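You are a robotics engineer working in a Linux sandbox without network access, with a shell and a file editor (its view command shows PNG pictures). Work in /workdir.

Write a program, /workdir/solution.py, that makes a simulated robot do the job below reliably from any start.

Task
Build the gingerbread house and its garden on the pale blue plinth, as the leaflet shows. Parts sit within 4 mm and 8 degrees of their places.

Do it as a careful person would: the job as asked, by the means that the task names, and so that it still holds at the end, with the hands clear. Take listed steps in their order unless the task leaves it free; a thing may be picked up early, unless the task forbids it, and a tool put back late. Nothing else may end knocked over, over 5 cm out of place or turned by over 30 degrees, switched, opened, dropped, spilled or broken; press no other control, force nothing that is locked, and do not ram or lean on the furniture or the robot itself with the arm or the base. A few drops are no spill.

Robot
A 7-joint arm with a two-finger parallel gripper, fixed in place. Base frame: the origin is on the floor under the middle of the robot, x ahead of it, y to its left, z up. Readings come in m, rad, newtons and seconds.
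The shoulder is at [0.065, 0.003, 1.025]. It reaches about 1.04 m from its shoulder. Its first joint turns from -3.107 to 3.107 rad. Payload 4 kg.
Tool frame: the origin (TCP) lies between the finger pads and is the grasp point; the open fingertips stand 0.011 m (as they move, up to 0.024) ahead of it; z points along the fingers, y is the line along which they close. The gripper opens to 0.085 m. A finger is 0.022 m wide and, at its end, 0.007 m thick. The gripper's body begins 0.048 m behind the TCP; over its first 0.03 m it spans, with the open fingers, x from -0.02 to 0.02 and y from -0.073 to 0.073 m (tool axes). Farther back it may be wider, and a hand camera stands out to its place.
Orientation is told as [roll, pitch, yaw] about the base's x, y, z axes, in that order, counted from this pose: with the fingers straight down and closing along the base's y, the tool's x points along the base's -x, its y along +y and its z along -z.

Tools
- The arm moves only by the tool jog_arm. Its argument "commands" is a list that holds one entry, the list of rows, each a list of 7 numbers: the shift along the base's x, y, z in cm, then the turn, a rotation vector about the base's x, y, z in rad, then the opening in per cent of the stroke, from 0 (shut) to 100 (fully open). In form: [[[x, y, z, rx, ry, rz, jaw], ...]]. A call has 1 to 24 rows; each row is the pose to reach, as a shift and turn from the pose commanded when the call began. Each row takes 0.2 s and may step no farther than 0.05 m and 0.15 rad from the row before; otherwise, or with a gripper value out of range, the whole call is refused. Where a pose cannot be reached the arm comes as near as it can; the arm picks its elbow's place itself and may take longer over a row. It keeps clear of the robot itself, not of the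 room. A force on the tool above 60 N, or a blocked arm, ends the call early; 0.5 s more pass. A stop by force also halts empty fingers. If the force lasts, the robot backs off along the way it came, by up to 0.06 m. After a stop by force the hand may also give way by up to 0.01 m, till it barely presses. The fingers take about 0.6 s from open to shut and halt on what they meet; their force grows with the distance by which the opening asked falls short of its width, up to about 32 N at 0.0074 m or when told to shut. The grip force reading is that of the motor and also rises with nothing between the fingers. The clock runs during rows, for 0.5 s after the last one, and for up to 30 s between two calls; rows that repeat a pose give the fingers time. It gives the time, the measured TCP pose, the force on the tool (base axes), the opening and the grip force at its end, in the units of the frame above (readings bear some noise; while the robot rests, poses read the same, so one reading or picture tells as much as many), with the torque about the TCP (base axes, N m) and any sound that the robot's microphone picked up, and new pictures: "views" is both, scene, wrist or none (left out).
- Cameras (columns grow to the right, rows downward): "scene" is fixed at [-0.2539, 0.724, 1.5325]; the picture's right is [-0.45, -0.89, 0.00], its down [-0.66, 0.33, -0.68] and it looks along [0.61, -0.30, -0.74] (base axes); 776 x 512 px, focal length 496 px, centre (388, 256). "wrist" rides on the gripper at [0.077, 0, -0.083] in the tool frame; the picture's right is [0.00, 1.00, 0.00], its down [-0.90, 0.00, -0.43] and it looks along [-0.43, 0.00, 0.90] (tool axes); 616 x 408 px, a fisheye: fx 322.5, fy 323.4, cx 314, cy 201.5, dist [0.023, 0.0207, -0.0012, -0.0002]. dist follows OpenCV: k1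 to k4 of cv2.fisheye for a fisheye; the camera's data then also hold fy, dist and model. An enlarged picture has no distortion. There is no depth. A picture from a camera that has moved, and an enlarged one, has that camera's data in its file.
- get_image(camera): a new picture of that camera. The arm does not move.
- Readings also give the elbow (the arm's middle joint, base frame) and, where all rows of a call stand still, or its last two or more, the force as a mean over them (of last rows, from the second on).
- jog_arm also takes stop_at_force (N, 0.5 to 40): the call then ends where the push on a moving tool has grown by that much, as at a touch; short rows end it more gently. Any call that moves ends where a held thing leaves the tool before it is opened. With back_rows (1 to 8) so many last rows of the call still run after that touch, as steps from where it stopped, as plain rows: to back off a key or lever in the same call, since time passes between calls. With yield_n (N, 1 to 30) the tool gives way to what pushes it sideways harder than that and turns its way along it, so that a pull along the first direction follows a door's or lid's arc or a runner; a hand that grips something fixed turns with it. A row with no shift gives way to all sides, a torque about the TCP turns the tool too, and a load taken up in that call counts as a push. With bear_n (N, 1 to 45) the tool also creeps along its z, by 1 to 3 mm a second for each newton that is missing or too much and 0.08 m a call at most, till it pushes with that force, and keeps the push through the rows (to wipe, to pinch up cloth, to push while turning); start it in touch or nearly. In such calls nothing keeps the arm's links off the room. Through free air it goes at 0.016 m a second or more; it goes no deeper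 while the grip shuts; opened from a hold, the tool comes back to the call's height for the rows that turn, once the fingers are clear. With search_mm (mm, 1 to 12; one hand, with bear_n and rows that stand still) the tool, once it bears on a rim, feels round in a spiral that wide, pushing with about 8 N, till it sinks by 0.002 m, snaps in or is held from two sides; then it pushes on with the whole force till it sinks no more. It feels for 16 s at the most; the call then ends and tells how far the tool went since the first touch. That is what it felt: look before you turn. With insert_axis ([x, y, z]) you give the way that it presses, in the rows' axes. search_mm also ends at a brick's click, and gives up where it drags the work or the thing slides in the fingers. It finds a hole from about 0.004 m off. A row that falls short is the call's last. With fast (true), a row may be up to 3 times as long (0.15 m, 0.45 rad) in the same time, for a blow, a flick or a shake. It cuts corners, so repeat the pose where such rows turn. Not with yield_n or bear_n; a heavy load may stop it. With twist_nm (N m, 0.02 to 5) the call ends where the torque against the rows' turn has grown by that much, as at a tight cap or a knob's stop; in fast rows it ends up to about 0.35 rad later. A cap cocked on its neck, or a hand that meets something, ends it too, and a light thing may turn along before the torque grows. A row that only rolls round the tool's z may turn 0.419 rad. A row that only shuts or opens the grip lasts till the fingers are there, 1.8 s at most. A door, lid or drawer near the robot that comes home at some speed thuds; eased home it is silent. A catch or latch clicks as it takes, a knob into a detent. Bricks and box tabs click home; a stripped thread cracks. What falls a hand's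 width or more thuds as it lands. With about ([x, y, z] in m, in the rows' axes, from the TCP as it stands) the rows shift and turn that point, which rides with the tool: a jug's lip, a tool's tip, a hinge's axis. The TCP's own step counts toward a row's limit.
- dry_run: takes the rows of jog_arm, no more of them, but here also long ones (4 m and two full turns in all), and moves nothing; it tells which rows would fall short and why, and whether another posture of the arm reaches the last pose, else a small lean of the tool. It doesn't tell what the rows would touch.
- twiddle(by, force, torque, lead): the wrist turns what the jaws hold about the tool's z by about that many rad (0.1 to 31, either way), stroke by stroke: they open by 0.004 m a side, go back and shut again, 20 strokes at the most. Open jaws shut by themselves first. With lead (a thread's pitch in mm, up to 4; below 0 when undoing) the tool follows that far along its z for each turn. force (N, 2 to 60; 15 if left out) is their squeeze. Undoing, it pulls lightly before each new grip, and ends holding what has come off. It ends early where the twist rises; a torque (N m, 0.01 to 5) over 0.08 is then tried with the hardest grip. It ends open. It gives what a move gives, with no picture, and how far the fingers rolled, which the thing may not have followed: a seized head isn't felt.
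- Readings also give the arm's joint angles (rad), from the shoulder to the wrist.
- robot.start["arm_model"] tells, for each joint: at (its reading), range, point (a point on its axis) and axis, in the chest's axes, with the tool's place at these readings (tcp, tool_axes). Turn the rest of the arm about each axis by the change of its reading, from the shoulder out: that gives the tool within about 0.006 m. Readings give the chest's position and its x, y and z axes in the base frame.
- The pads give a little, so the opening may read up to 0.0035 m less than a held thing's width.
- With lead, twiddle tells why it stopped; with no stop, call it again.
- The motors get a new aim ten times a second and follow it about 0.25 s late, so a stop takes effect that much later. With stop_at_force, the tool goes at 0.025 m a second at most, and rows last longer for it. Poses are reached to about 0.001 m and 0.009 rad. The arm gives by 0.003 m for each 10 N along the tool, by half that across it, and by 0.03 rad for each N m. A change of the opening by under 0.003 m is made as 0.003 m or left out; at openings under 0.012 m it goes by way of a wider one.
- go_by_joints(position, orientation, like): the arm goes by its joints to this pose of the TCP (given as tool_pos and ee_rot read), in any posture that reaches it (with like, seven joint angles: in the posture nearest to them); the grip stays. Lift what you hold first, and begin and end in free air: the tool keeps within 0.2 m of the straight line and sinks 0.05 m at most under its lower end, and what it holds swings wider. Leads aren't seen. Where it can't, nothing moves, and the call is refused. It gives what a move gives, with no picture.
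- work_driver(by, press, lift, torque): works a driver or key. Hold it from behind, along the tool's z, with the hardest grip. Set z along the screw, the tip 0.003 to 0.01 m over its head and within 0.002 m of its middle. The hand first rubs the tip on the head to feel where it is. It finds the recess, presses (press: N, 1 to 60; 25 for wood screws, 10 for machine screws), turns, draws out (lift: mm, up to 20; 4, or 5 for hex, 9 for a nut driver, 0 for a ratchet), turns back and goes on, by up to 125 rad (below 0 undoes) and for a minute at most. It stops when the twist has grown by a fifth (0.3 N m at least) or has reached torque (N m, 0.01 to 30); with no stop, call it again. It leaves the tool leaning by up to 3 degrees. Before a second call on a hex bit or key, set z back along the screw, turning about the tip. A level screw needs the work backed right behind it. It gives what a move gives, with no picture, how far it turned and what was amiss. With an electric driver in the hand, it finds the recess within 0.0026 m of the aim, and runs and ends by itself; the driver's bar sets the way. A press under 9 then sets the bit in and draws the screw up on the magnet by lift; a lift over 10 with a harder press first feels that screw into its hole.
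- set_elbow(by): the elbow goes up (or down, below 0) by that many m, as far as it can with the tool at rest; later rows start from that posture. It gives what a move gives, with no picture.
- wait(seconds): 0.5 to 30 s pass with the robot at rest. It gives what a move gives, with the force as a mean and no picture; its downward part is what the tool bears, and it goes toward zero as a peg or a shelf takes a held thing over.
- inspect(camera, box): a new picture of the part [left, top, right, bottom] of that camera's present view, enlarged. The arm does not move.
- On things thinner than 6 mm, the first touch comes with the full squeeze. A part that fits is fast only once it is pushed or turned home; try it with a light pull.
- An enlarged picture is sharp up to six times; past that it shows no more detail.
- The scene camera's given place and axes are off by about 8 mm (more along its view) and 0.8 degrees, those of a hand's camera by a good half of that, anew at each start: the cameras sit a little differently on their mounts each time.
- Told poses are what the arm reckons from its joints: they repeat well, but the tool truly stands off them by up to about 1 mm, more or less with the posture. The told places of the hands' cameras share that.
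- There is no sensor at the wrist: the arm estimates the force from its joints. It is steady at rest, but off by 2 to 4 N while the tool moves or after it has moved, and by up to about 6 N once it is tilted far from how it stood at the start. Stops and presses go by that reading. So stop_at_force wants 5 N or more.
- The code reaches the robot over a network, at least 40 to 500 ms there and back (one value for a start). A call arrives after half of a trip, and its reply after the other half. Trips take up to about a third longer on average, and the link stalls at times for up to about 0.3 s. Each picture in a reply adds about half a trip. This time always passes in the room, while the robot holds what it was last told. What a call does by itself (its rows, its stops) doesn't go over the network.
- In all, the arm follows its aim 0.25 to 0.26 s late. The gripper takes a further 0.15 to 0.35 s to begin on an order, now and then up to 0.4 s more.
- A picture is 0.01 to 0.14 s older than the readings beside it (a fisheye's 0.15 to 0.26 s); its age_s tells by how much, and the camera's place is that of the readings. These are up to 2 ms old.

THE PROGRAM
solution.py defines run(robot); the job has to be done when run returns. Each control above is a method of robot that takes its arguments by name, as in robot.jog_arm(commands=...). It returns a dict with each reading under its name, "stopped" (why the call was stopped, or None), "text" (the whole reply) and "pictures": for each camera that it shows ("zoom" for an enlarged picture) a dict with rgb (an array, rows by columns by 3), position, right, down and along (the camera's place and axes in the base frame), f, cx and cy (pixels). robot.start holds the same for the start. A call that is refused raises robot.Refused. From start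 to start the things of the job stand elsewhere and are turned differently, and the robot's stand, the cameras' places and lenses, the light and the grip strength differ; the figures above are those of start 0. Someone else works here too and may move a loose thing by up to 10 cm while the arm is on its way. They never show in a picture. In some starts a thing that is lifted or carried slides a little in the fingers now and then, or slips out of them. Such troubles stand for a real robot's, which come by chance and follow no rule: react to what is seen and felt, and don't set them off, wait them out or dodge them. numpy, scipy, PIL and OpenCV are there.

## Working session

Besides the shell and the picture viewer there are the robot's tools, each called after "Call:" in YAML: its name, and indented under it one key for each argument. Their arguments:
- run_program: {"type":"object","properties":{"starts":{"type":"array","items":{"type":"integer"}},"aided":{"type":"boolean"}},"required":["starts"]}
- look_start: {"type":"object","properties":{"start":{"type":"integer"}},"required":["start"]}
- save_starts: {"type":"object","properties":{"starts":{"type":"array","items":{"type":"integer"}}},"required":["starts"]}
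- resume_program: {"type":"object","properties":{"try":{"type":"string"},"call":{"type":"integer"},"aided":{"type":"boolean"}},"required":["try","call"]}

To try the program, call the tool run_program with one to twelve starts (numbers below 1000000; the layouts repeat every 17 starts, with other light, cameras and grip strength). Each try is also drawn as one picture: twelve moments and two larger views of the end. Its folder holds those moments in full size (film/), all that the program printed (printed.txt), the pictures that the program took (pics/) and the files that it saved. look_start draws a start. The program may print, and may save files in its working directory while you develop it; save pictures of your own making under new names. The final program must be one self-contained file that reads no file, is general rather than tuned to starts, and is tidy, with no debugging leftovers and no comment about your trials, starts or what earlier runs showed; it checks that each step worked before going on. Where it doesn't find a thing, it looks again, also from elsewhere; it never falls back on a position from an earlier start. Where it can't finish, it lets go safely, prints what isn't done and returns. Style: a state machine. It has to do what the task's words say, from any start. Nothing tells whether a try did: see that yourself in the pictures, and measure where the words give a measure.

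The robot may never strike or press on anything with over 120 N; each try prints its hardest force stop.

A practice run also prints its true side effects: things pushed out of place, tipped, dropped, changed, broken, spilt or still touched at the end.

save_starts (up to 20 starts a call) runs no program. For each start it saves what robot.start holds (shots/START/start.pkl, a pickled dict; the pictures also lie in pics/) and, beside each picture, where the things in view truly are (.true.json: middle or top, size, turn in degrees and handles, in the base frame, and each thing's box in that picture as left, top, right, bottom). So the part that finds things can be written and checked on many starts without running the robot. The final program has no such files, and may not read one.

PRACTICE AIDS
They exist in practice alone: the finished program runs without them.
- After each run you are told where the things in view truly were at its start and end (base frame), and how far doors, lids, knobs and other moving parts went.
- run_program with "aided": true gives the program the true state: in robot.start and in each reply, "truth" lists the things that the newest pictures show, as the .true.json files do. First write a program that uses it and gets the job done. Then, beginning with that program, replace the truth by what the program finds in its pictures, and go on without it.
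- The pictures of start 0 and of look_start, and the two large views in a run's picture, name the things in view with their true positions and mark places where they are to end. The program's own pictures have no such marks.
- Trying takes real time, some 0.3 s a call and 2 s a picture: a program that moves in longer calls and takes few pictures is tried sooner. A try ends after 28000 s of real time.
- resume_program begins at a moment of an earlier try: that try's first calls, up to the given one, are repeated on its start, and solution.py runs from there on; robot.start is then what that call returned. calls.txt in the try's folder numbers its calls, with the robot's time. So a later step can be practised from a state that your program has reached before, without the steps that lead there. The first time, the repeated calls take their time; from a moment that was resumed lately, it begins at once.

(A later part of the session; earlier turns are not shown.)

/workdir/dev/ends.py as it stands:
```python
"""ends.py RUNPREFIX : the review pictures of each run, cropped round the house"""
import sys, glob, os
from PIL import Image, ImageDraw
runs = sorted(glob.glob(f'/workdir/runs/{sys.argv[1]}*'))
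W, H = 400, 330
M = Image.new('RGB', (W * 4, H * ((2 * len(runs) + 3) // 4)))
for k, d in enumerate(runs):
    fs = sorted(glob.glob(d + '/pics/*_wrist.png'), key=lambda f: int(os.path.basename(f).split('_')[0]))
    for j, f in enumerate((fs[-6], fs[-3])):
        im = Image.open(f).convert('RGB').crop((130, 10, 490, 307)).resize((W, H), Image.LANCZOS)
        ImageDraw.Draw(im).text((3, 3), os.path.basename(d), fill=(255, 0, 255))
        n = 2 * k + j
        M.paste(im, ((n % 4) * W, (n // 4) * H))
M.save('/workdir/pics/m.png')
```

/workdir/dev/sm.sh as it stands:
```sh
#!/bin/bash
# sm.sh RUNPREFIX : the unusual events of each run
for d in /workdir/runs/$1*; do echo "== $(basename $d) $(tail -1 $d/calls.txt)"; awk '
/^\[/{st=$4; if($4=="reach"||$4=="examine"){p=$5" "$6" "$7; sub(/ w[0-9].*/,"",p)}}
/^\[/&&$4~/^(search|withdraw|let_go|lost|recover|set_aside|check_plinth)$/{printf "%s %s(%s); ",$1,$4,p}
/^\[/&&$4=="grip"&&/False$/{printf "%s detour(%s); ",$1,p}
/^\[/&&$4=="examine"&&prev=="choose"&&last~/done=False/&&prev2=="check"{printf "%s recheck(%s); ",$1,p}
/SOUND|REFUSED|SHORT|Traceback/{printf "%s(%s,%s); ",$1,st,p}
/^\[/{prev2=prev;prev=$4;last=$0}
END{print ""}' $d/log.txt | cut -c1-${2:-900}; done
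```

Call:
run_program:
  starts: [1011,163,1001,1003,1005,1007,1009,1012,1014,1017,1019,165]

```text
start 1011: the program ran to its end; ended at 1549 s after 1077 calls; force stops 0; side effects: none; picture: runs/057_start1011/film.png
truly, at the start (base frame, m): candy stick middle [0.028, 0.665, 0.76], turned -45.0 degrees; window gable middle [0.279, 0.711, 0.781], turned -45.0 degrees; side wall middle [0.191, 0.799, 0.762], turned -45.0 degrees; side wall middle [0.159, 0.767, 0.762], turned -45.0 degrees; chocolate chimney middle [0.291, 0.291, 0.739], turned 132.0 degrees; door gable middle [0.248, 0.679, 0.781], turned -45.0 degrees; dark tree half middle [0.12, 0.742, 0.76], turned -45.0 degrees; dark tree half middle [0.18, 0.682, 0.76], turned -45.0 degrees; biscuit door middle [0.241, 0.622, 0.755], turned -45.0 degrees; gingerbread figure middle [0.209, 0.59, 0.763], turned -45.0 degrees; wafer fence middle [0.089, 0.711, 0.749], turned -45.0 degrees; wafer fence middle [0.149, 0.651, 0.749], turned -45.0 degrees; light tree half middle [0.431, 0.247, 0.759], turned -45.0 degrees; roof panel middle [0.68, 0.188, 0.736], turned -178.0 degrees; gumdrop middle [0.0, 0.767, 0.734], turned 60.0 degrees; light tree half middle [0.491, 0.187, 0.759], turned -45.0 degrees
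truly, at the end (base frame, m): candy stick middle [0.293, 0.434, 0.761], turned 105.0 degrees; window gable middle [0.429, 0.527, 0.782], turned -45.0 degrees; side wall middle [0.363, 0.528, 0.763], turned -135.0 degrees; side wall middle [0.429, 0.462, 0.763], turned -135.0 degrees; chocolate chimney middle [0.419, 0.517, 0.851], turned 135.0 degrees; door gable middle [0.364, 0.462, 0.782], turned -45.0 degrees; dark tree half middle [0.328, 0.577, 0.761], turned 135.0 degrees; dark tree half middle [0.478, 0.427, 0.761], turned -45.0 degrees; biscuit door middle [0.36, 0.433, 0.756], turned -134.0 degrees; gingerbread figure middle [0.294, 0.498, 0.764], turned -45.0 degrees; wafer fence middle [0.261, 0.466, 0.75], turned 135.0 degrees; wafer fence middle [0.367, 0.36, 0.75], turned -45.0 degrees; light tree half middle [0.328, 0.577, 0.775], turned 46.0 degrees; roof panel middle [0.42, 0.471, 0.824], turned 135.0 degrees; gumdrop middle [0.395, 0.394, 0.744], turned 62.0 degrees; light tree half middle [0.478, 0.427, 0.775], turned 45.0 degrees
the house and its garden are built

start 163: the program ran to its end; ended at 1687 s after 1114 calls; force stops 0; side effects: none; picture: runs/057_start163/film.png
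truly, at the start (base frame, m): candy stick middle [0.064, 0.559, 0.76], turned -45.0 degrees; window gable middle [0.315, 0.605, 0.781], turned -45.0 degrees; side wall middle [0.226, 0.693, 0.762], turned -45.0 degrees; side wall middle [0.195, 0.661, 0.762], turned -45.0 degrees; chocolate chimney middle [0.711, 0.112, 0.745], turned -48.0 degrees; door gable middle [0.283, 0.573, 0.781], turned -45.0 degrees; dark tree half middle [0.156, 0.636, 0.76], turned -45.0 degrees; dark tree half middle [0.216, 0.576, 0.76], turned -45.0 degrees; biscuit door middle [0.276, 0.516, 0.755], turned -45.0 degrees; gingerbread figure middle [0.244, 0.484, 0.763], turned -45.0 degrees; wafer fence middle [0.124, 0.605, 0.749], turned -45.0 degrees; wafer fence middle [0.184, 0.544, 0.749], turned -45.0 degrees; light tree half middle [0.467, 0.141, 0.759], turned -45.0 degrees; roof panel middle [0.346, 0.179, 0.735], turned 45.0 degrees; gumdrop middle [0.004, 0.553, 0.74], turned -11.0 degrees; light tree half middle [0.527, 0.081, 0.759], turned -45.0 degrees
truly, at the end (base frame, m): candy stick middle [0.328, 0.328, 0.761], turned 166.0 degrees; window gable middle [0.464, 0.421, 0.782], turned -45.0 degrees; side wall middle [0.399, 0.422, 0.763], turned -135.0 degrees; side wall middle [0.465, 0.356, 0.763], turned 45.0 degrees; chocolate chimney middle [0.454, 0.411, 0.851], turned 135.0 degrees; door gable middle [0.399, 0.356, 0.782], turned -45.0 degrees; dark tree half middle [0.364, 0.471, 0.761], turned 135.0 degrees; dark tree half middle [0.514, 0.321, 0.761], turned -45.0 degrees; biscuit door middle [0.395, 0.327, 0.756], turned -136.0 degrees; gingerbread figure middle [0.329, 0.392, 0.764], turned -45.0 degrees; wafer fence middle [0.296, 0.36, 0.75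], turned 134.0 degrees; wafer fence middle [0.403, 0.254, 0.75], turned 135.0 degrees; light tree half middle [0.364, 0.471, 0.775], turned 45.0 degrees; roof panel middle [0.408, 0.413, 0.824], turned 135.0 degrees; gumdrop middle [0.43, 0.288, 0.744], turned 123.0 degrees; light tree half middle [0.513, 0.321, 0.775], turned 45.0 degrees
the ridge roll has left the fingers
the ridge roll has left the fingers
the house and its garden are built

start 1001: the program ran to its end; ended at 1538 s after 1036 calls; force stops 0; side effects: none; picture: runs/057_start1001/film.png
truly, at the start (base frame, m): candy stick middle [0.028, 0.523, 0.76], turned -45.0 degrees; window gable middle [0.279, 0.569, 0.781], turned -45.0 degrees; side wall middle [0.191, 0.658, 0.762], turned -45.0 degrees; side wall middle [0.159, 0.626, 0.762], turned -45.0 degrees; chocolate chimney middle [0.366, 0.118, 0.745], turned 145.0 degrees; door gable middle [0.248, 0.537, 0.781], turned -45.0 degrees; dark tree half middle [0.12, 0.601, 0.76], turned -45.0 degrees; dark tree half middle [0.18, 0.541, 0.76], turned -45.0 degrees; biscuit door middle [0.241, 0.481, 0.755], turned -45.0 degrees; gingerbread figure middle [0.209, 0.449, 0.763], turned -45.0 degrees; wafer fence middle [0.089, 0.569, 0.749], turned -45.0 degrees; wafer fence middle [0.149, 0.509, 0.749], turned -45.0 degrees; light tree half middle [0.431, 0.106, 0.759], turned -45.0 degrees; roof panel middle [0.543, 0.209, 0.736], turned 138.0 degrees; gumdrop middle [0.108, 0.501, 0.74], turned -131.0 degrees; light tree half middle [0.491, 0.046, 0.759], turned -45.0 degrees
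truly, at the end (base frame, m): candy stick middle [0.293, 0.293, 0.761], turned 106.0 degrees; window gable middle [0.429, 0.386, 0.782], turned -45.0 degrees; side wall middle [0.429, 0.321, 0.763], turned -135.0 degrees; chocolate chimney middle [0.419, 0.376, 0.851], turned -45.0 degrees; door gable middle [0.364, 0.321, 0.782], turned -45.0 degrees; dark tree half middle [0.328, 0.435, 0.761], turned -45.0 degrees; dark tree half middle [0.478, 0.285, 0.761], turned 135.0 degrees; biscuit door middle [0.359, 0.291, 0.756], turned 44.0 degrees; gingerbread figure middle [0.294, 0.357, 0.764], turned -45.0 degrees; wafer fence middle [0.261, 0.324, 0.75], turned -45.0 degrees; wafer fence middle [0.368, 0.218, 0.75], turned -45.0 degrees; light tree half middle [0.328, 0.436, 0.775], turned -134.0 degrees; roof panel middle [0.421, 0.33, 0.824], turned -45.0 degrees; gumdrop middle [0.395, 0.253, 0.744], turned -26.0 degrees; light tree half middle [0.479, 0.285, 0.775], turned -134.0 degrees; roof panel middle [0.372, 0.377, 0.824], turned -45.0 degrees
the house and its garden are built

start 1003: the program ran to its end; ended at 1378 s after 949 calls; force stops 0; side effects: none; picture: runs/057_start1003/film.png
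truly, at the start (base frame, m): candy stick middle [0.064, 0.629, 0.76], turned -45.0 degrees; window gable middle [0.315, 0.675, 0.781], turned -45.0 degrees; side wall middle [0.226, 0.764, 0.762], turned -45.0 degrees; side wall middle [0.195, 0.732, 0.762], turned -45.0 degrees; chocolate chimney middle [0.649, 0.088, 0.742], turned -58.0 degrees; door gable middle [0.283, 0.643, 0.781], turned -45.0 degrees; dark tree half middle [0.156, 0.707, 0.76], turned -45.0 degrees; dark tree half middle [0.216, 0.647, 0.76], turned -45.0 degrees; biscuit door middle [0.276, 0.587, 0.755], turned -45.0 degrees; gingerbread figure middle [0.244, 0.555, 0.763], turned -45.0 degrees; wafer fence middle [0.124, 0.675, 0.749], turned -45.0 degrees; wafer fence middle [0.184, 0.615, 0.749], turned -45.0 degrees; light tree half middle [0.467, 0.212, 0.759], turned -45.0 degrees; roof panel middle [0.615, 0.356, 0.736], turned 113.0 degrees; gumdrop middle [0.004, 0.57, 0.729], turned -45.0 degrees; light tree half middle [0.527, 0.152, 0.759], turned -45.0 degrees
truly, at the end (base frame, m): candy stick middle [0.328, 0.399, 0.761], turned -58.0 degrees; window gable middle [0.464, 0.492, 0.782], turned -45.0 degrees; side wall middle [0.464, 0.427, 0.763], turned -135.0 degrees; chocolate chimney middle [0.454, 0.482, 0.851], turned -45.0 degrees; door gable middle [0.399, 0.427, 0.782], turned -45.0 degrees; dark tree half middle [0.363, 0.542, 0.761], turned 135.0 degrees; dark tree half middle [0.513, 0.392, 0.761], turned -45.0 degrees; biscuit door middle [0.395, 0.397, 0.756], turned -135.0 degrees; gingerbread figure middle [0.329, 0.463, 0.764], turned -45.0 degrees; wafer fence middle [0.297, 0.431, 0.75], turned 135.0 degrees; wafer fence middle [0.403, 0.324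, 0.75], turned 135.0 degrees; light tree half middle [0.363, 0.542, 0.775], turned 44.0 degrees; roof panel middle [0.408, 0.483, 0.824], turned 135.0 degrees; gumdrop middle [0.43, 0.36, 0.744], turned -96.0 degrees; light tree half middle [0.514, 0.392, 0.775], turned 45.0 degrees; roof panel middle [0.455, 0.435, 0.824], turned 135.0 degrees
the house and its garden are built

start 1005: the program ran to its end; ended at 1789 s after 1108 calls; force stops 0; side effects: none; picture: runs/057_start1005/film.png
truly, at the start (base frame, m): candy stick middle [0.028, 0.665, 0.76], turned -45.0 degrees; window gable middle [0.279, 0.711, 0.781], turned -45.0 degrees; side wall middle [0.191, 0.799, 0.762], turned -45.0 degrees; side wall middle [0.159, 0.767, 0.762], turned -45.0 degrees; chocolate chimney middle [0.547, 0.238, 0.745], turned 53.0 degrees; door gable middle [0.248, 0.679, 0.781], turned -45.0 degrees; dark tree half middle [0.12, 0.742, 0.76], turned -45.0 degrees; dark tree half middle [0.18, 0.682, 0.76], turned -45.0 degrees; biscuit door middle [0.241, 0.622, 0.755], turned -45.0 degrees; gingerbread figure middle [0.209, 0.59, 0.763], turned -45.0 degrees; wafer fence middle [0.089, 0.711, 0.749], turned -45.0 degrees; wafer fence middle [0.149, 0.651, 0.749], turned -45.0 degrees; light tree half middle [0.431, 0.247, 0.759], turned -45.0 degrees; roof panel middle [0.603, 0.382, 0.736], turned 126.0 degrees; gumdrop middle [0.042, 0.698, 0.74], turned 160.0 degrees; light tree half middle [0.491, 0.187, 0.759], turned -45.0 degrees
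truly, at the end (base frame, m): candy stick middle [0.293, 0.435, 0.761], turned -135.0 degrees; window gable middle [0.429, 0.527, 0.782], turned -45.0 degrees; side wall middle [0.363, 0.528, 0.763], turned -135.0 degrees; side wall middle [0.429, 0.462, 0.763], turned -135.0 degrees; chocolate chimney middle [0.419, 0.518, 0.851], turned -45.0 degrees; door gable middle [0.364, 0.462, 0.782], turned -45.0 degrees; dark tree half middle [0.328, 0.577, 0.761], turned 135.0 degrees; dark tree half middle [0.478, 0.427, 0.761], turned -45.0 degrees; biscuit door middle [0.36, 0.433, 0.756], turned -135.0 degrees; gingerbread figure middle [0.294, 0.498, 0.764], turned -45.0 degrees; wafer fence middle [0.261, 0.466, 0.75], turned -45.0 degrees; wafer fence middle [0.367, 0.36, 0.75], turned -45.0 degrees; light tree half middle [0.328, 0.577, 0.775], turned -134.0 degrees; roof panel middle [0.372, 0.519, 0.824], turned 135.0 degrees; gumdrop middle [0.395, 0.395, 0.744], turned -58.0 degrees; light tree half middle [0.478, 0.427, 0.775], turned 45.0 degrees
the house and its garden are built

start 1007: the program ran to its end; ended at 1717 s after 937 calls; force stops 0; side effects: none; picture: runs/057_start1007/film.png
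truly, at the start (base frame, m): candy stick middle [-0.007, 0.629, 0.76], turned -45.0 degrees; window gable middle [0.244, 0.675, 0.781], turned -45.0 degrees; side wall middle [0.156, 0.764, 0.762], turned -45.0 degrees; side wall middle [0.124, 0.732, 0.762], turned -45.0 degrees; chocolate chimney middle [0.339, 0.199, 0.742], turned 54.0 degrees; door gable middle [0.212, 0.643, 0.781], turned -45.0 degrees; dark tree half middle [0.085, 0.707, 0.76], turned -45.0 degrees; dark tree half middle [0.145, 0.647, 0.76], turned -45.0 degrees; biscuit door middle [0.205, 0.587, 0.755], turned -45.0 degrees; gingerbread figure middle [0.173, 0.555, 0.763], turned -45.0 degrees; wafer fence middle [0.053, 0.675, 0.749], turned -45.0 degrees; wafer fence middle [0.113, 0.615, 0.749], turned -45.0 degrees; light tree half middle [0.396, 0.212, 0.759], turned -45.0 degrees; roof panel middle [0.57, 0.322, 0.736], turned -46.0 degrees; gumdrop middle [0.033, 0.774, 0.734], turned 28.0 degrees; light tree half middle [0.456, 0.152, 0.759], turned -45.0 degrees
truly, at the end (base frame, m): candy stick middle [0.258, 0.399, 0.761], turned 165.0 degrees; window gable middle [0.393, 0.492, 0.782], turned -45.0 degrees; side wall middle [0.394, 0.427, 0.763], turned -135.0 degrees; chocolate chimney middle [0.383, 0.482, 0.851], turned 135.0 degrees; door gable middle [0.328, 0.427, 0.782], turned -45.0 degrees; dark tree half middle [0.293, 0.542, 0.761], turned 135.0 degrees; dark tree half middle [0.443, 0.392, 0.761], turned -45.0 degrees; biscuit door middle [0.324, 0.397, 0.756], turned 45.0 degrees; gingerbread figure middle [0.258, 0.463, 0.764], turned -45.0 degrees; wafer fence middle [0.226, 0.43, 0.75], turned 135.0 degrees; wafer fence middle [0.332, 0.325, 0.75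], turned 135.0 degrees; light tree half middle [0.293, 0.541, 0.775], turned -135.0 degrees; roof panel middle [0.337, 0.484, 0.824], turned -45.0 degrees; gumdrop middle [0.359, 0.36, 0.744], turned 45.0 degrees; light tree half middle [0.443, 0.392, 0.775], turned 45.0 degrees; roof panel middle [0.384, 0.436, 0.824], turned -45.0 degrees
the ridge roll has left the fingers
the house and its garden are built

start 1009: the program ran to its end; ended at 1541 s after 1200 calls; force stops 0; side effects: none; picture: runs/057_start1009/film.png
truly, at the start (base frame, m): candy stick middle [0.099, 0.523, 0.76], turned -45.0 degrees; window gable middle [0.35, 0.569, 0.781], turned -45.0 degrees; side wall middle [0.262, 0.658, 0.762], turned -45.0 degrees; side wall middle [0.23, 0.626, 0.762], turned -45.0 degrees; chocolate chimney middle [0.648, -0.099, 0.731], turned 30.0 degrees; door gable middle [0.318, 0.537, 0.781], turned -45.0 degrees; dark tree half middle [0.191, 0.601, 0.76], turned -45.0 degrees; dark tree half middle [0.251, 0.541, 0.76], turned -45.0 degrees; biscuit door middle [0.311, 0.481, 0.755], turned -45.0 degrees; gingerbread figure middle [0.279, 0.449, 0.763], turned -45.0 degrees; wafer fence middle [0.159, 0.569, 0.749], turned -45.0 degrees; wafer fence middle [0.219, 0.509, 0.749], turned -45.0 degrees; light tree half middle [0.502, 0.106, 0.759], turned -45.0 degrees; roof panel middle [0.629, 0.219, 0.736], turned -45.0 degrees; gumdrop middle [0.011, 0.641, 0.734], turned -163.0 degrees; light tree half middle [0.562, 0.046, 0.759], turned -45.0 degrees
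truly, at the end (base frame, m): candy stick middle [0.364, 0.292, 0.761], turned -165.0 degrees; window gable middle [0.501, 0.387, 0.783], turned -45.0 degrees; side wall middle [0.5, 0.321, 0.763], turned -135.0 degrees; chocolate chimney middle [0.491, 0.377, 0.851], turned 135.0 degrees; door gable middle [0.434, 0.32, 0.782], turned -45.0 degrees; dark tree half middle [0.399, 0.435, 0.761], turned -45.0 degrees; dark tree half middle [0.55, 0.285, 0.761], turned 135.0 degrees; biscuit door middle [0.43, 0.291, 0.756], turned -134.0 degrees; gingerbread figure middle [0.365, 0.357, 0.764], turned -43.0 degrees; wafer fence middle [0.332, 0.324, 0.75], turned -45.0 degrees; wafer fence middle [0.438, 0.218, 0.75], turned 135.0 degrees; light tree half middle [0.399, 0.436, 0.775], turned -134.0 degrees; roof panel middle [0.444, 0.378, 0.824], turned 135.0 degrees; gumdrop middle [0.466, 0.253, 0.744], turned -135.0 degrees; light tree half middle [0.549, 0.285, 0.775], turned -135.0 degrees; roof panel middle [0.491, 0.33, 0.824], turned -45.0 degrees
stopped: stopped in row 11: the force on the tool changed by as much as was asked; the commanded pose now lies on the row's line, as far along as the tool got
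the house and its garden are built

start 1012: the program ran to its end; ended at 1683 s after 958 calls; force stops 0; side effects: none; picture: runs/057_start1012/film.png
truly, at the start (base frame, m): candy stick middle [0.064, 0.488, 0.76], turned -45.0 degrees; window gable middle [0.315, 0.534, 0.781], turned -45.0 degrees; side wall middle [0.226, 0.622, 0.762], turned -45.0 degrees; side wall middle [0.195, 0.59, 0.762], turned -45.0 degrees; chocolate chimney middle [0.749, 0.147, 0.742], turned -97.0 degrees; door gable middle [0.283, 0.502, 0.781], turned -45.0 degrees; dark tree half middle [0.156, 0.566, 0.76], turned -45.0 degrees; dark tree half middle [0.216, 0.506, 0.76], turned -45.0 degrees; biscuit door middle [0.276, 0.445, 0.755], turned -45.0 degrees; gingerbread figure middle [0.244, 0.414, 0.763], turned -45.0 degrees; wafer fence middle [0.124, 0.534, 0.749], turned -45.0 degrees; wafer fence middle [0.184, 0.474, 0.749], turned -45.0 degrees; light tree half middle [0.467, 0.071, 0.759], turned -45.0 degrees; roof panel middle [0.658, 0.192, 0.736], turned -50.0 degrees; gumdrop middle [0.279, 0.639, 0.734], turned -15.0 degrees; light tree half middle [0.527, 0.01, 0.759], turned -45.0 degrees
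truly, at the end (base frame, m): candy stick middle [0.329, 0.257, 0.761], turned -75.0 degrees; window gable middle [0.464, 0.351, 0.782], turned -45.0 degrees; side wall middle [0.399, 0.351, 0.763], turned 45.0 degrees; side wall middle [0.464, 0.285, 0.763], turned 45.0 degrees; chocolate chimney middle [0.454, 0.341, 0.851], turned -45.0 degrees; door gable middle [0.399, 0.286, 0.782], turned -45.0 degrees; dark tree half middle [0.364, 0.4, 0.761], turned 135.0 degrees; dark tree half middle [0.514, 0.25, 0.761], turned -45.0 degrees; biscuit door middle [0.395, 0.256, 0.756], turned -134.0 degrees; gingerbread figure middle [0.329, 0.322, 0.764], turned -45.0 degrees; wafer fence middle [0.296, 0.289, 0.75], turned 135.0 degrees; wafer fence middle [0.403, 0.183, 0.75], turned 135.0 degrees; light tree half middle [0.364, 0.4, 0.775], turned 45.0 degrees; roof panel middle [0.456, 0.294, 0.824], turned 135.0 degrees; gumdrop middle [0.431, 0.218, 0.744], turned 14.0 degrees; light tree half middle [0.513, 0.251, 0.775], turned 45.0 degrees
the house and its garden are built

start 1014: the program ran to its end; ended at 1508 s after 870 calls; force stops 0; side effects: none; picture: runs/057_start1014/film.png
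truly, at the start (base frame, m): candy stick middle [0.099, 0.523, 0.76], turned -45.0 degrees; window gable middle [0.35, 0.569, 0.781], turned -45.0 degrees; side wall middle [0.262, 0.658, 0.762], turned -45.0 degrees; side wall middle [0.23, 0.626, 0.762], turned -45.0 degrees; chocolate chimney middle [0.738, 0.051, 0.745], turned 53.0 degrees; door gable middle [0.318, 0.537, 0.781], turned -45.0 degrees; dark tree half middle [0.191, 0.601, 0.76], turned -45.0 degrees; dark tree half middle [0.251, 0.541, 0.76], turned -45.0 degrees; biscuit door middle [0.311, 0.481, 0.755], turned -45.0 degrees; gingerbread figure middle [0.279, 0.449, 0.763], turned -45.0 degrees; wafer fence middle [0.159, 0.569, 0.749], turned -45.0 degrees; wafer fence middle [0.219, 0.509, 0.749], turned -45.0 degrees; light tree half middle [0.502, 0.106, 0.759], turned -45.0 degrees; roof panel middle [0.619, 0.191, 0.736], turned -62.0 degrees; gumdrop middle [0.079, 0.676, 0.734], turned 139.0 degrees; light tree half middle [0.562, 0.046, 0.759], turned -45.0 degrees
truly, at the end (base frame, m): candy stick middle [0.364, 0.293, 0.761], turned -133.0 degrees; window gable middle [0.499, 0.386, 0.782], turned -45.0 degrees; side wall middle [0.434, 0.387, 0.763], turned -135.0 degrees; side wall middle [0.5, 0.321, 0.763], turned -134.0 degrees; chocolate chimney middle [0.49, 0.376, 0.851], turned -45.0 degrees; door gable middle [0.434, 0.321, 0.782], turned -45.0 degrees; dark tree half middle [0.399, 0.436, 0.761], turned -45.0 degrees; dark tree half middle [0.549, 0.285, 0.761], turned 135.0 degrees; biscuit door middle [0.43, 0.291, 0.756], turned 47.0 degrees; gingerbread figure middle [0.365, 0.357, 0.764], turned -46.0 degrees; wafer fence middle [0.332, 0.325, 0.75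], turned 135.0 degrees; wafer fence middle [0.438, 0.219, 0.75], turned -45.0 degrees; light tree half middle [0.399, 0.435, 0.775], turned -134.0 degrees; roof panel middle [0.443, 0.378, 0.824], turned -45.0 degrees; gumdrop middle [0.466, 0.253, 0.744], turned 92.0 degrees; light tree half middle [0.549, 0.286, 0.775], turned 46.0 degrees
the house and its garden are built

start 1017: the program ran to its end; ended at 1319 s after 972 calls; force stops 0; side effects: none; picture: runs/057_start1017/film.png
truly, at the start (base frame, m): candy stick middle [0.39, 0.5, 0.76], turned -90.0 degrees; window gable middle [0.6, 0.355, 0.781], turned -90.0 degrees; side wall middle [0.6, 0.48, 0.762], turned -90.0 degrees; side wall middle [0.555, 0.48, 0.762], turned -90.0 degrees; chocolate chimney middle [0.416, -0.1, 0.745], turned -85.0 degrees; door gable middle [0.555, 0.355, 0.781], turned -90.0 degrees; dark tree half middle [0.51, 0.49, 0.76], turned -90.0 degrees; dark tree half middle [0.51, 0.405, 0.76], turned -90.0 degrees; biscuit door middle [0.51, 0.32, 0.755], turned -90.0 degrees; gingerbread figure middle [0.465, 0.32, 0.763], turned -90.0 degrees; wafer fence middle [0.465, 0.49, 0.749], turned -90.0 degrees; wafer fence middle [0.465, 0.405, 0.749], turned -90.0 degrees; light tree half middle [0.38, -0.08, 0.759], turned -90.0 degrees; roof panel middle [0.55, -0.09, 0.736], turned -90.0 degrees; gumdrop middle [0.639, 0.545, 0.734], turned 82.0 degrees; light tree half middle [0.38, -0.165, 0.759], turned -90.0 degrees
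truly, at the end (base frame, m): candy stick middle [0.414, 0.15, 0.761], turned -90.0 degrees; window gable middle [0.576, 0.12, 0.782], turned -90.0 degrees; side wall middle [0.53, 0.074, 0.763], turned -180.0 degrees; chocolate chimney middle [0.562, 0.12, 0.851], turned -90.0 degrees; door gable middle [0.484, 0.12, 0.782], turned -90.0 degrees; dark tree half middle [0.54, 0.226, 0.761], turned 90.0 degrees; dark tree half middle [0.54, 0.014, 0.761], turned -90.0 degrees; biscuit door middle [0.46, 0.102, 0.756], turned -179.0 degrees; gingerbread figure middle [0.46, 0.195, 0.764], turned -89.0 degrees; wafer fence middle [0.414, 0.195, 0.75], turned 90.0 degrees; wafer fence middle [0.414, 0.045, 0.75], turned -90.0 degrees; light tree half middle [0.54, 0.226, 0.775], turned -180.0 degrees; roof panel middle [0.531, 0.086, 0.824], turned -90.0 degrees; gumdrop middle [0.458, 0.05, 0.744], turned 28.0 degrees; light tree half middle [0.54, 0.014, 0.775], turned 0.0 degrees; roof panel middle [0.53, 0.154, 0.824], turned 90.0 degrees
the left roof panel has left the fingers
the house and its garden are built

start 1019: the program ran to its end; ended at 1292 s after 875 calls; force stops 0; side effects: none; picture: runs/057_start1019/film.png
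truly, at the start (base frame, m): candy stick middle [-0.007, 0.629, 0.76], turned -45.0 degrees; window gable middle [0.244, 0.675, 0.781], turned -45.0 degrees; side wall middle [0.156, 0.764, 0.762], turned -45.0 degrees; side wall middle [0.124, 0.732, 0.762], turned -45.0 degrees; chocolate chimney middle [0.327, 0.209, 0.742], turned 75.0 degrees; door gable middle [0.212, 0.643, 0.781], turned -45.0 degrees; dark tree half middle [0.085, 0.707, 0.76], turned -45.0 degrees; dark tree half middle [0.145, 0.647, 0.76], turned -45.0 degrees; biscuit door middle [0.205, 0.587, 0.755], turned -45.0 degrees; gingerbread figure middle [0.173, 0.555, 0.763], turned -45.0 degrees; wafer fence middle [0.053, 0.675, 0.749], turned -45.0 degrees; wafer fence middle [0.113, 0.615, 0.749], turned -45.0 degrees; light tree half middle [0.396, 0.212, 0.759], turned -45.0 degrees; roof panel middle [0.541, 0.282, 0.736], turned 73.0 degrees; gumdrop middle [0.033, 0.524, 0.74], turned 138.0 degrees; light tree half middle [0.456, 0.152, 0.759], turned -45.0 degrees
truly, at the end (base frame, m): candy stick middle [0.257, 0.399, 0.761], turned -74.0 degrees; window gable middle [0.393, 0.492, 0.782], turned -45.0 degrees; side wall middle [0.328, 0.493, 0.763], turned -135.0 degrees; side wall middle [0.394, 0.427, 0.763], turned -135.0 degrees; chocolate chimney middle [0.383, 0.482, 0.851], turned -45.0 degrees; door gable middle [0.328, 0.427, 0.782], turned -45.0 degrees; dark tree half middle [0.293, 0.541, 0.761], turned 135.0 degrees; dark tree half middle [0.443, 0.392, 0.761], turned -45.0 degrees; biscuit door middle [0.324, 0.397, 0.756], turned -136.0 degrees; gingerbread figure middle [0.258, 0.463, 0.764], turned -45.0 degrees; wafer fence middle [0.226, 0.43,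 0.75], turned 135.0 degrees; wafer fence middle [0.332, 0.325, 0.75], turned -45.0 degrees; light tree half middle [0.293, 0.541, 0.775], turned -136.0 degrees; roof panel middle [0.337, 0.483, 0.824], turned -45.0 degrees; gumdrop middle [0.359, 0.359, 0.744], turned 173.0 degrees; light tree half middle [0.442, 0.392, 0.775], turned 45.0 degrees
the house and its garden are built

start 165: the program ran to its end; ended at 1308 s after 899 calls; force stops 0; side effects: none; picture: runs/057_start165/film.png
truly, at the start (base frame, m): candy stick middle [0.39, 0.5, 0.76], turned -90.0 degrees; window gable middle [0.6, 0.355, 0.781], turned -90.0 degrees; side wall middle [0.6, 0.48, 0.762], turned -90.0 degrees; side wall middle [0.555, 0.48, 0.762], turned -90.0 degrees; chocolate chimney middle [0.351, -0.233, 0.745], turned -90.0 degrees; door gable middle [0.555, 0.355, 0.781], turned -90.0 degrees; dark tree half middle [0.51, 0.49, 0.76], turned -90.0 degrees; dark tree half middle [0.51, 0.405, 0.76], turned -90.0 degrees; biscuit door middle [0.51, 0.32, 0.755], turned -90.0 degrees; gingerbread figure middle [0.465, 0.32, 0.763], turned -90.0 degrees; wafer fence middle [0.465, 0.49, 0.749], turned -90.0 degrees; wafer fence middle [0.465, 0.405, 0.749], turned -90.0 degrees; light tree half middle [0.38, -0.08, 0.759], turned -90.0 degrees; roof panel middle [0.605, -0.122, 0.736], turned -50.0 degrees; gumdrop middle [0.32, 0.455, 0.734], turned -80.0 degrees; light tree half middle [0.38, -0.165, 0.759], turned -90.0 degrees
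truly, at the end (base frame, m): candy stick middle [0.414, 0.15, 0.761], turned -135.0 degrees; window gable middle [0.576, 0.12, 0.782], turned -90.0 degrees; side wall middle [0.53, 0.166, 0.763], turned -180.0 degrees; side wall middle [0.53, 0.073, 0.763], turned -180.0 degrees; chocolate chimney middle [0.562, 0.12, 0.851], turned -90.0 degrees; door gable middle [0.484, 0.12, 0.782], turned -90.0 degrees; dark tree half middle [0.54, 0.226, 0.761], turned 90.0 degrees; dark tree half middle [0.54, 0.014, 0.761], turned -90.0 degrees; biscuit door middle [0.46, 0.102, 0.756], turned 0.0 degrees; gingerbread figure middle [0.46, 0.195, 0.764], turned -90.0 degrees; wafer fence middle [0.414, 0.195, 0.75], turned 90.0 degrees; wafer fence middle [0.414, 0.045, 0.75], turned -90.0 degrees; light tree half middle [0.54, 0.226, 0.775], turned 180.0 degrees; roof panel middle [0.531, 0.086, 0.824], turned 90.0 degrees; gumdrop middle [0.459, 0.05, 0.744], turned -5.0 degrees; light tree half middle [0.54, 0.014, 0.775], turned 1.0 degrees
the house and its garden are built
```

```bash
cd /workdir && cp -r src src_bak11 && bash dev/sm.sh 057 && python dev/ends.py 057
```

```text
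== 057_start1001 1036 1538.4 s jog_arm
[405 recheck(right dark tree); [565 withdraw(door); [623 withdraw(figure); [644 withdraw(figure); [690 detour(orange gumdrop); [800 recheck(purple gumdrop); [964 withdraw(left fence); [985 withdraw(left fence); 
== 057_start1003 949 1377.5 s set_elbow
[642 detour(orange gumdrop); SHORT(examine,orange gumdrop); SHORT(examine,orange gumdrop); SHORT(examine,orange gumdrop); SHORT(examine,orange gumdrop); 
== 057_start1005 1108 1788.8 s set_elbow
[82 recheck(door gable); [172 detour(left wall); [698 recheck(orange gumdrop); [712 detour(orange gumdrop); [724 let_go(orange gumdrop); [740 detour(orange gumdrop); [751 let_go(orange gumdrop); [769 detour(orange gumdrop); [832 let_go(orange gumdrop); [871 withdraw(orange gumdrop); 
== 057_start1007 937 1716.3 s jog_arm
[301 lost(ridge roll); [303 search(ridge roll); 
== 057_start1009 1200 1541.3 s jog_arm
[66 withdraw(door gable); [87 recheck(door gable); [227 recover(left roof panel); [359 check_plinth(ridge roll); [386 detour(chimney); [692 withdraw(figure); [713 withdraw(figure); [734 withdraw(figure); [755 withdraw(figure); [776 withdraw(figure); [797 withdraw(figure); [798 set_aside(figure); [862 withdraw(figure); [878 withdraw(figure); [894 withdraw(figure); [965 recheck(orange gumdrop); 
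== 057_start1011 1077 1549.0 s set_elbow
[160 detour(left wall); [338 search(ridge roll); [679 search(orange gumdrop); [742 search(orange gumdrop); [998 check_plinth(right fence); 
== 057_start1012 958 1682.9 s set_elbow
[650 let_go(purple gumdrop); [676 let_go(purple gumdrop); [836 recheck(right fence); [883 recheck(left fence); 
== 057_start1014 870 1508.1 s set_elbow
[794 recheck(right fence); 
== 057_start1017 972 1318.7 s jog_arm
[221 lost(left roof panel); [223 search(left roof panel); [658 detour(orange gumdrop); [752 let_go(purple gumdrop); 
== 057_start1019 875 1292.3 s set_elbow
SHORT(insert,right candy stick); 
== 057_start163 1114 1686.5 s set_elbow
[159 withdraw(right wall); [170 withdraw(right wall); [181 withdraw(right wall); [353 lost(ridge roll); [355 search(ridge roll); [399 lost(ridge roll); [401 search(ridge roll); [455 search(ridge roll); [751 withdraw(door); [1027 check_plinth(right fence); 
== 057_start165 899 1308.2 s set_elbow
[341 search(chimney); 
```

View /workdir/pics/m.png

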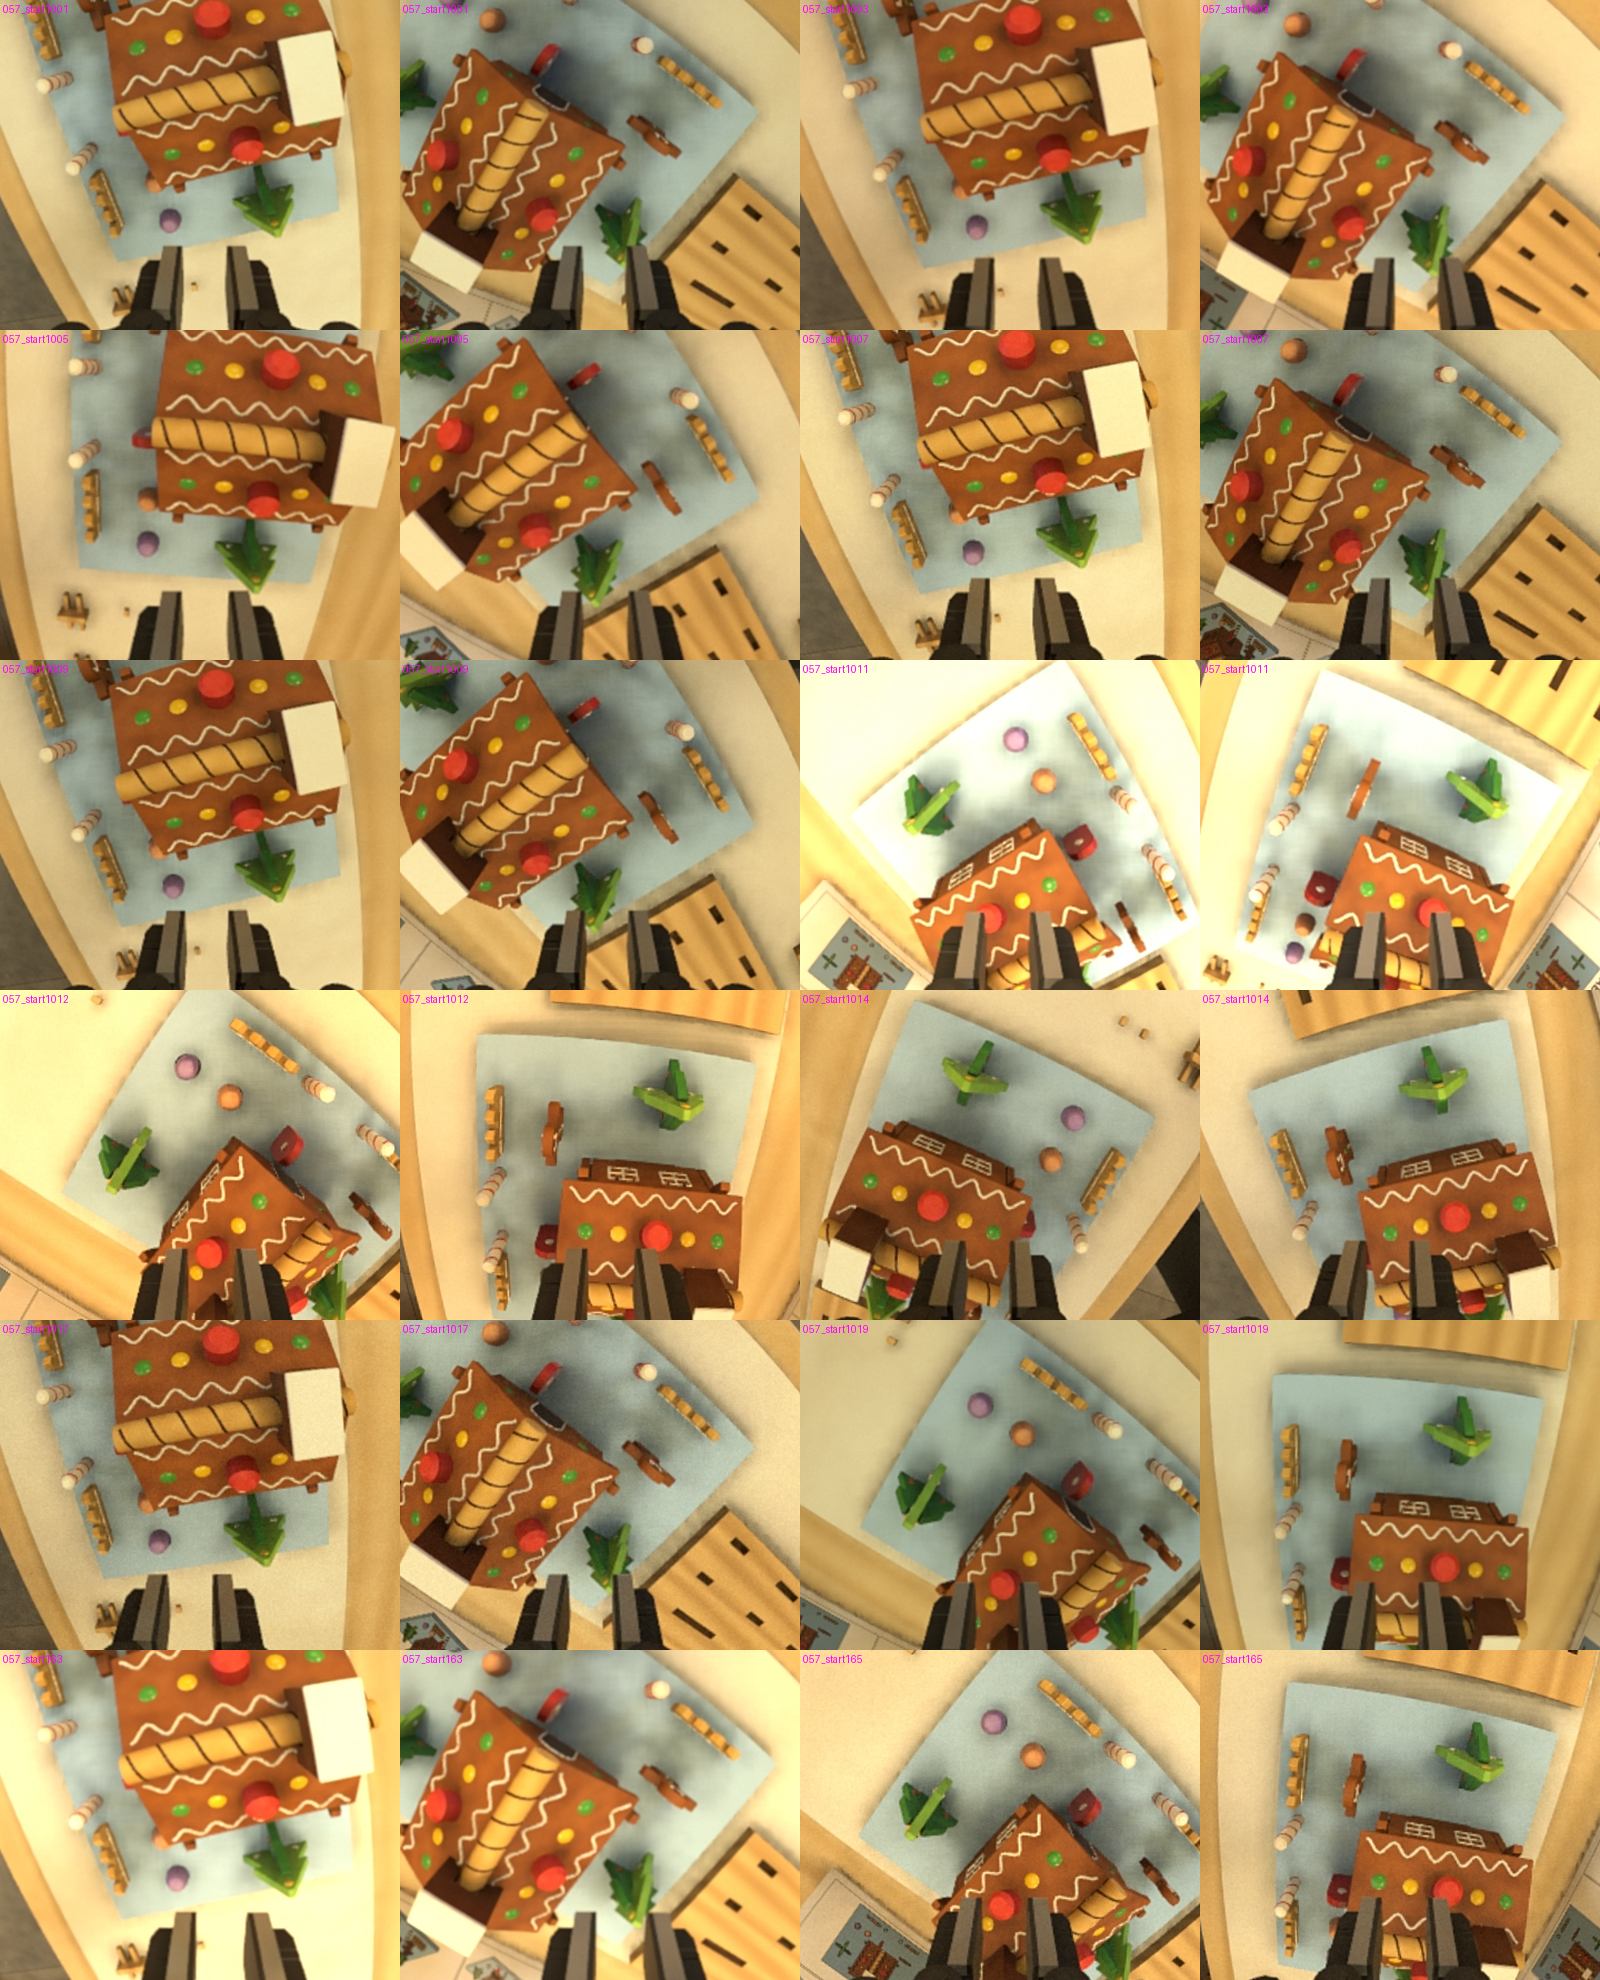

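```bash
cd /workdir && awk '/^\[670/,/^\[712/' runs/057_start1009/log.txt | cut -c1-260 | head -70; grep -n "check_plinth" -A8 runs/057_start1009/log.txt | cut -c1-260 | head -30
```

```text
235:[359 t534 c113] check_plinth  w23.0 g0.0 F[-2.  1. -0.] 
236:   fit95 check_plinth PLINTH m0.73 d[-0.  0. -0.][-0.  -0.   0.1]
237:   fit96 check_plinth PLINTH m0.73 d[-0.  0. -0.][-0.  -0.   0.1]
238-[371 t549 c113] choose ridge roll w23.0 g0.0 F[-2.  0. -2.] off[-0.6 -0.6  2.3][2.3 0.1 0.1] done=True
239-[371 t549 c113] examine chimney w23.0 g0.0 F[-2.  0. -2.] 
240-   fit97 examine CHIMNEY m0.72 d[ 0.4  1.3 -1.6][-0.5  0.5 -0.5]
241-[379 t562 c113] reach chimney w23.0 g0.1 F[-3.  1. -2.] 
242-   fit98 sight_part CHIMNEY m0.68 d[0.4 1.  0.7][-0.1 -0.3  0.3]
243-[386 t590 c124] grip  w49.3 g0.1 F[-2.  0.  0.] plan 3.0 g3.0 pk0.0 z[-0. -0. -1.] x[ 0.3  1.  -0. ] -> z[ 0. -0. -1.] x[ 0.7  0.7 -0. ] r2 False
244-   fit99 sight_part CHIMNEY m0.67 d[-0.   0.6 -0. ][0.1 0.1 0.3]
245-   ask 34.5 -> 35.8/4.4
```

```bash
cd /workdir && grep -n "figure" runs/057_start1009/log.txt | cut -c1-230 | sed -n 1,140p
```

```text
400:[654 t916 c153] reach figure w15.7 g0.1 F[-1.  1. -2.] 
492:[820 t1065 c175] choose figure w15.7 g0.0 F[-2. -1. -2.] off[0. 0. 0.][0. 0. 0.] done=False
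493:[820 t1065 c175] examine figure w15.7 g0.0 F[-2. -1. -2.] 
495:[829 t1078 c175] reach figure w15.7 g0.0 F[-2.  1.  1.] 
549:   seatings figure 0.27- 0.22- 0.24- 0.29- 0.00- [-1.   0.2 10.2][ 0.1  0.8 -4. ]
550:[920 t1158 c187] choose figure w16.0 g0.1 F[-3.  1. -0.] off[-2.5 -0.3 -0.7][-0.9 -0.7 -0.8] done=True
710:   seatings figure 0.47+ 0.14- 0.15- 0.12- 0.00- [0.7 0.3 0.6][ 0.2 -0.2  1.6]
```

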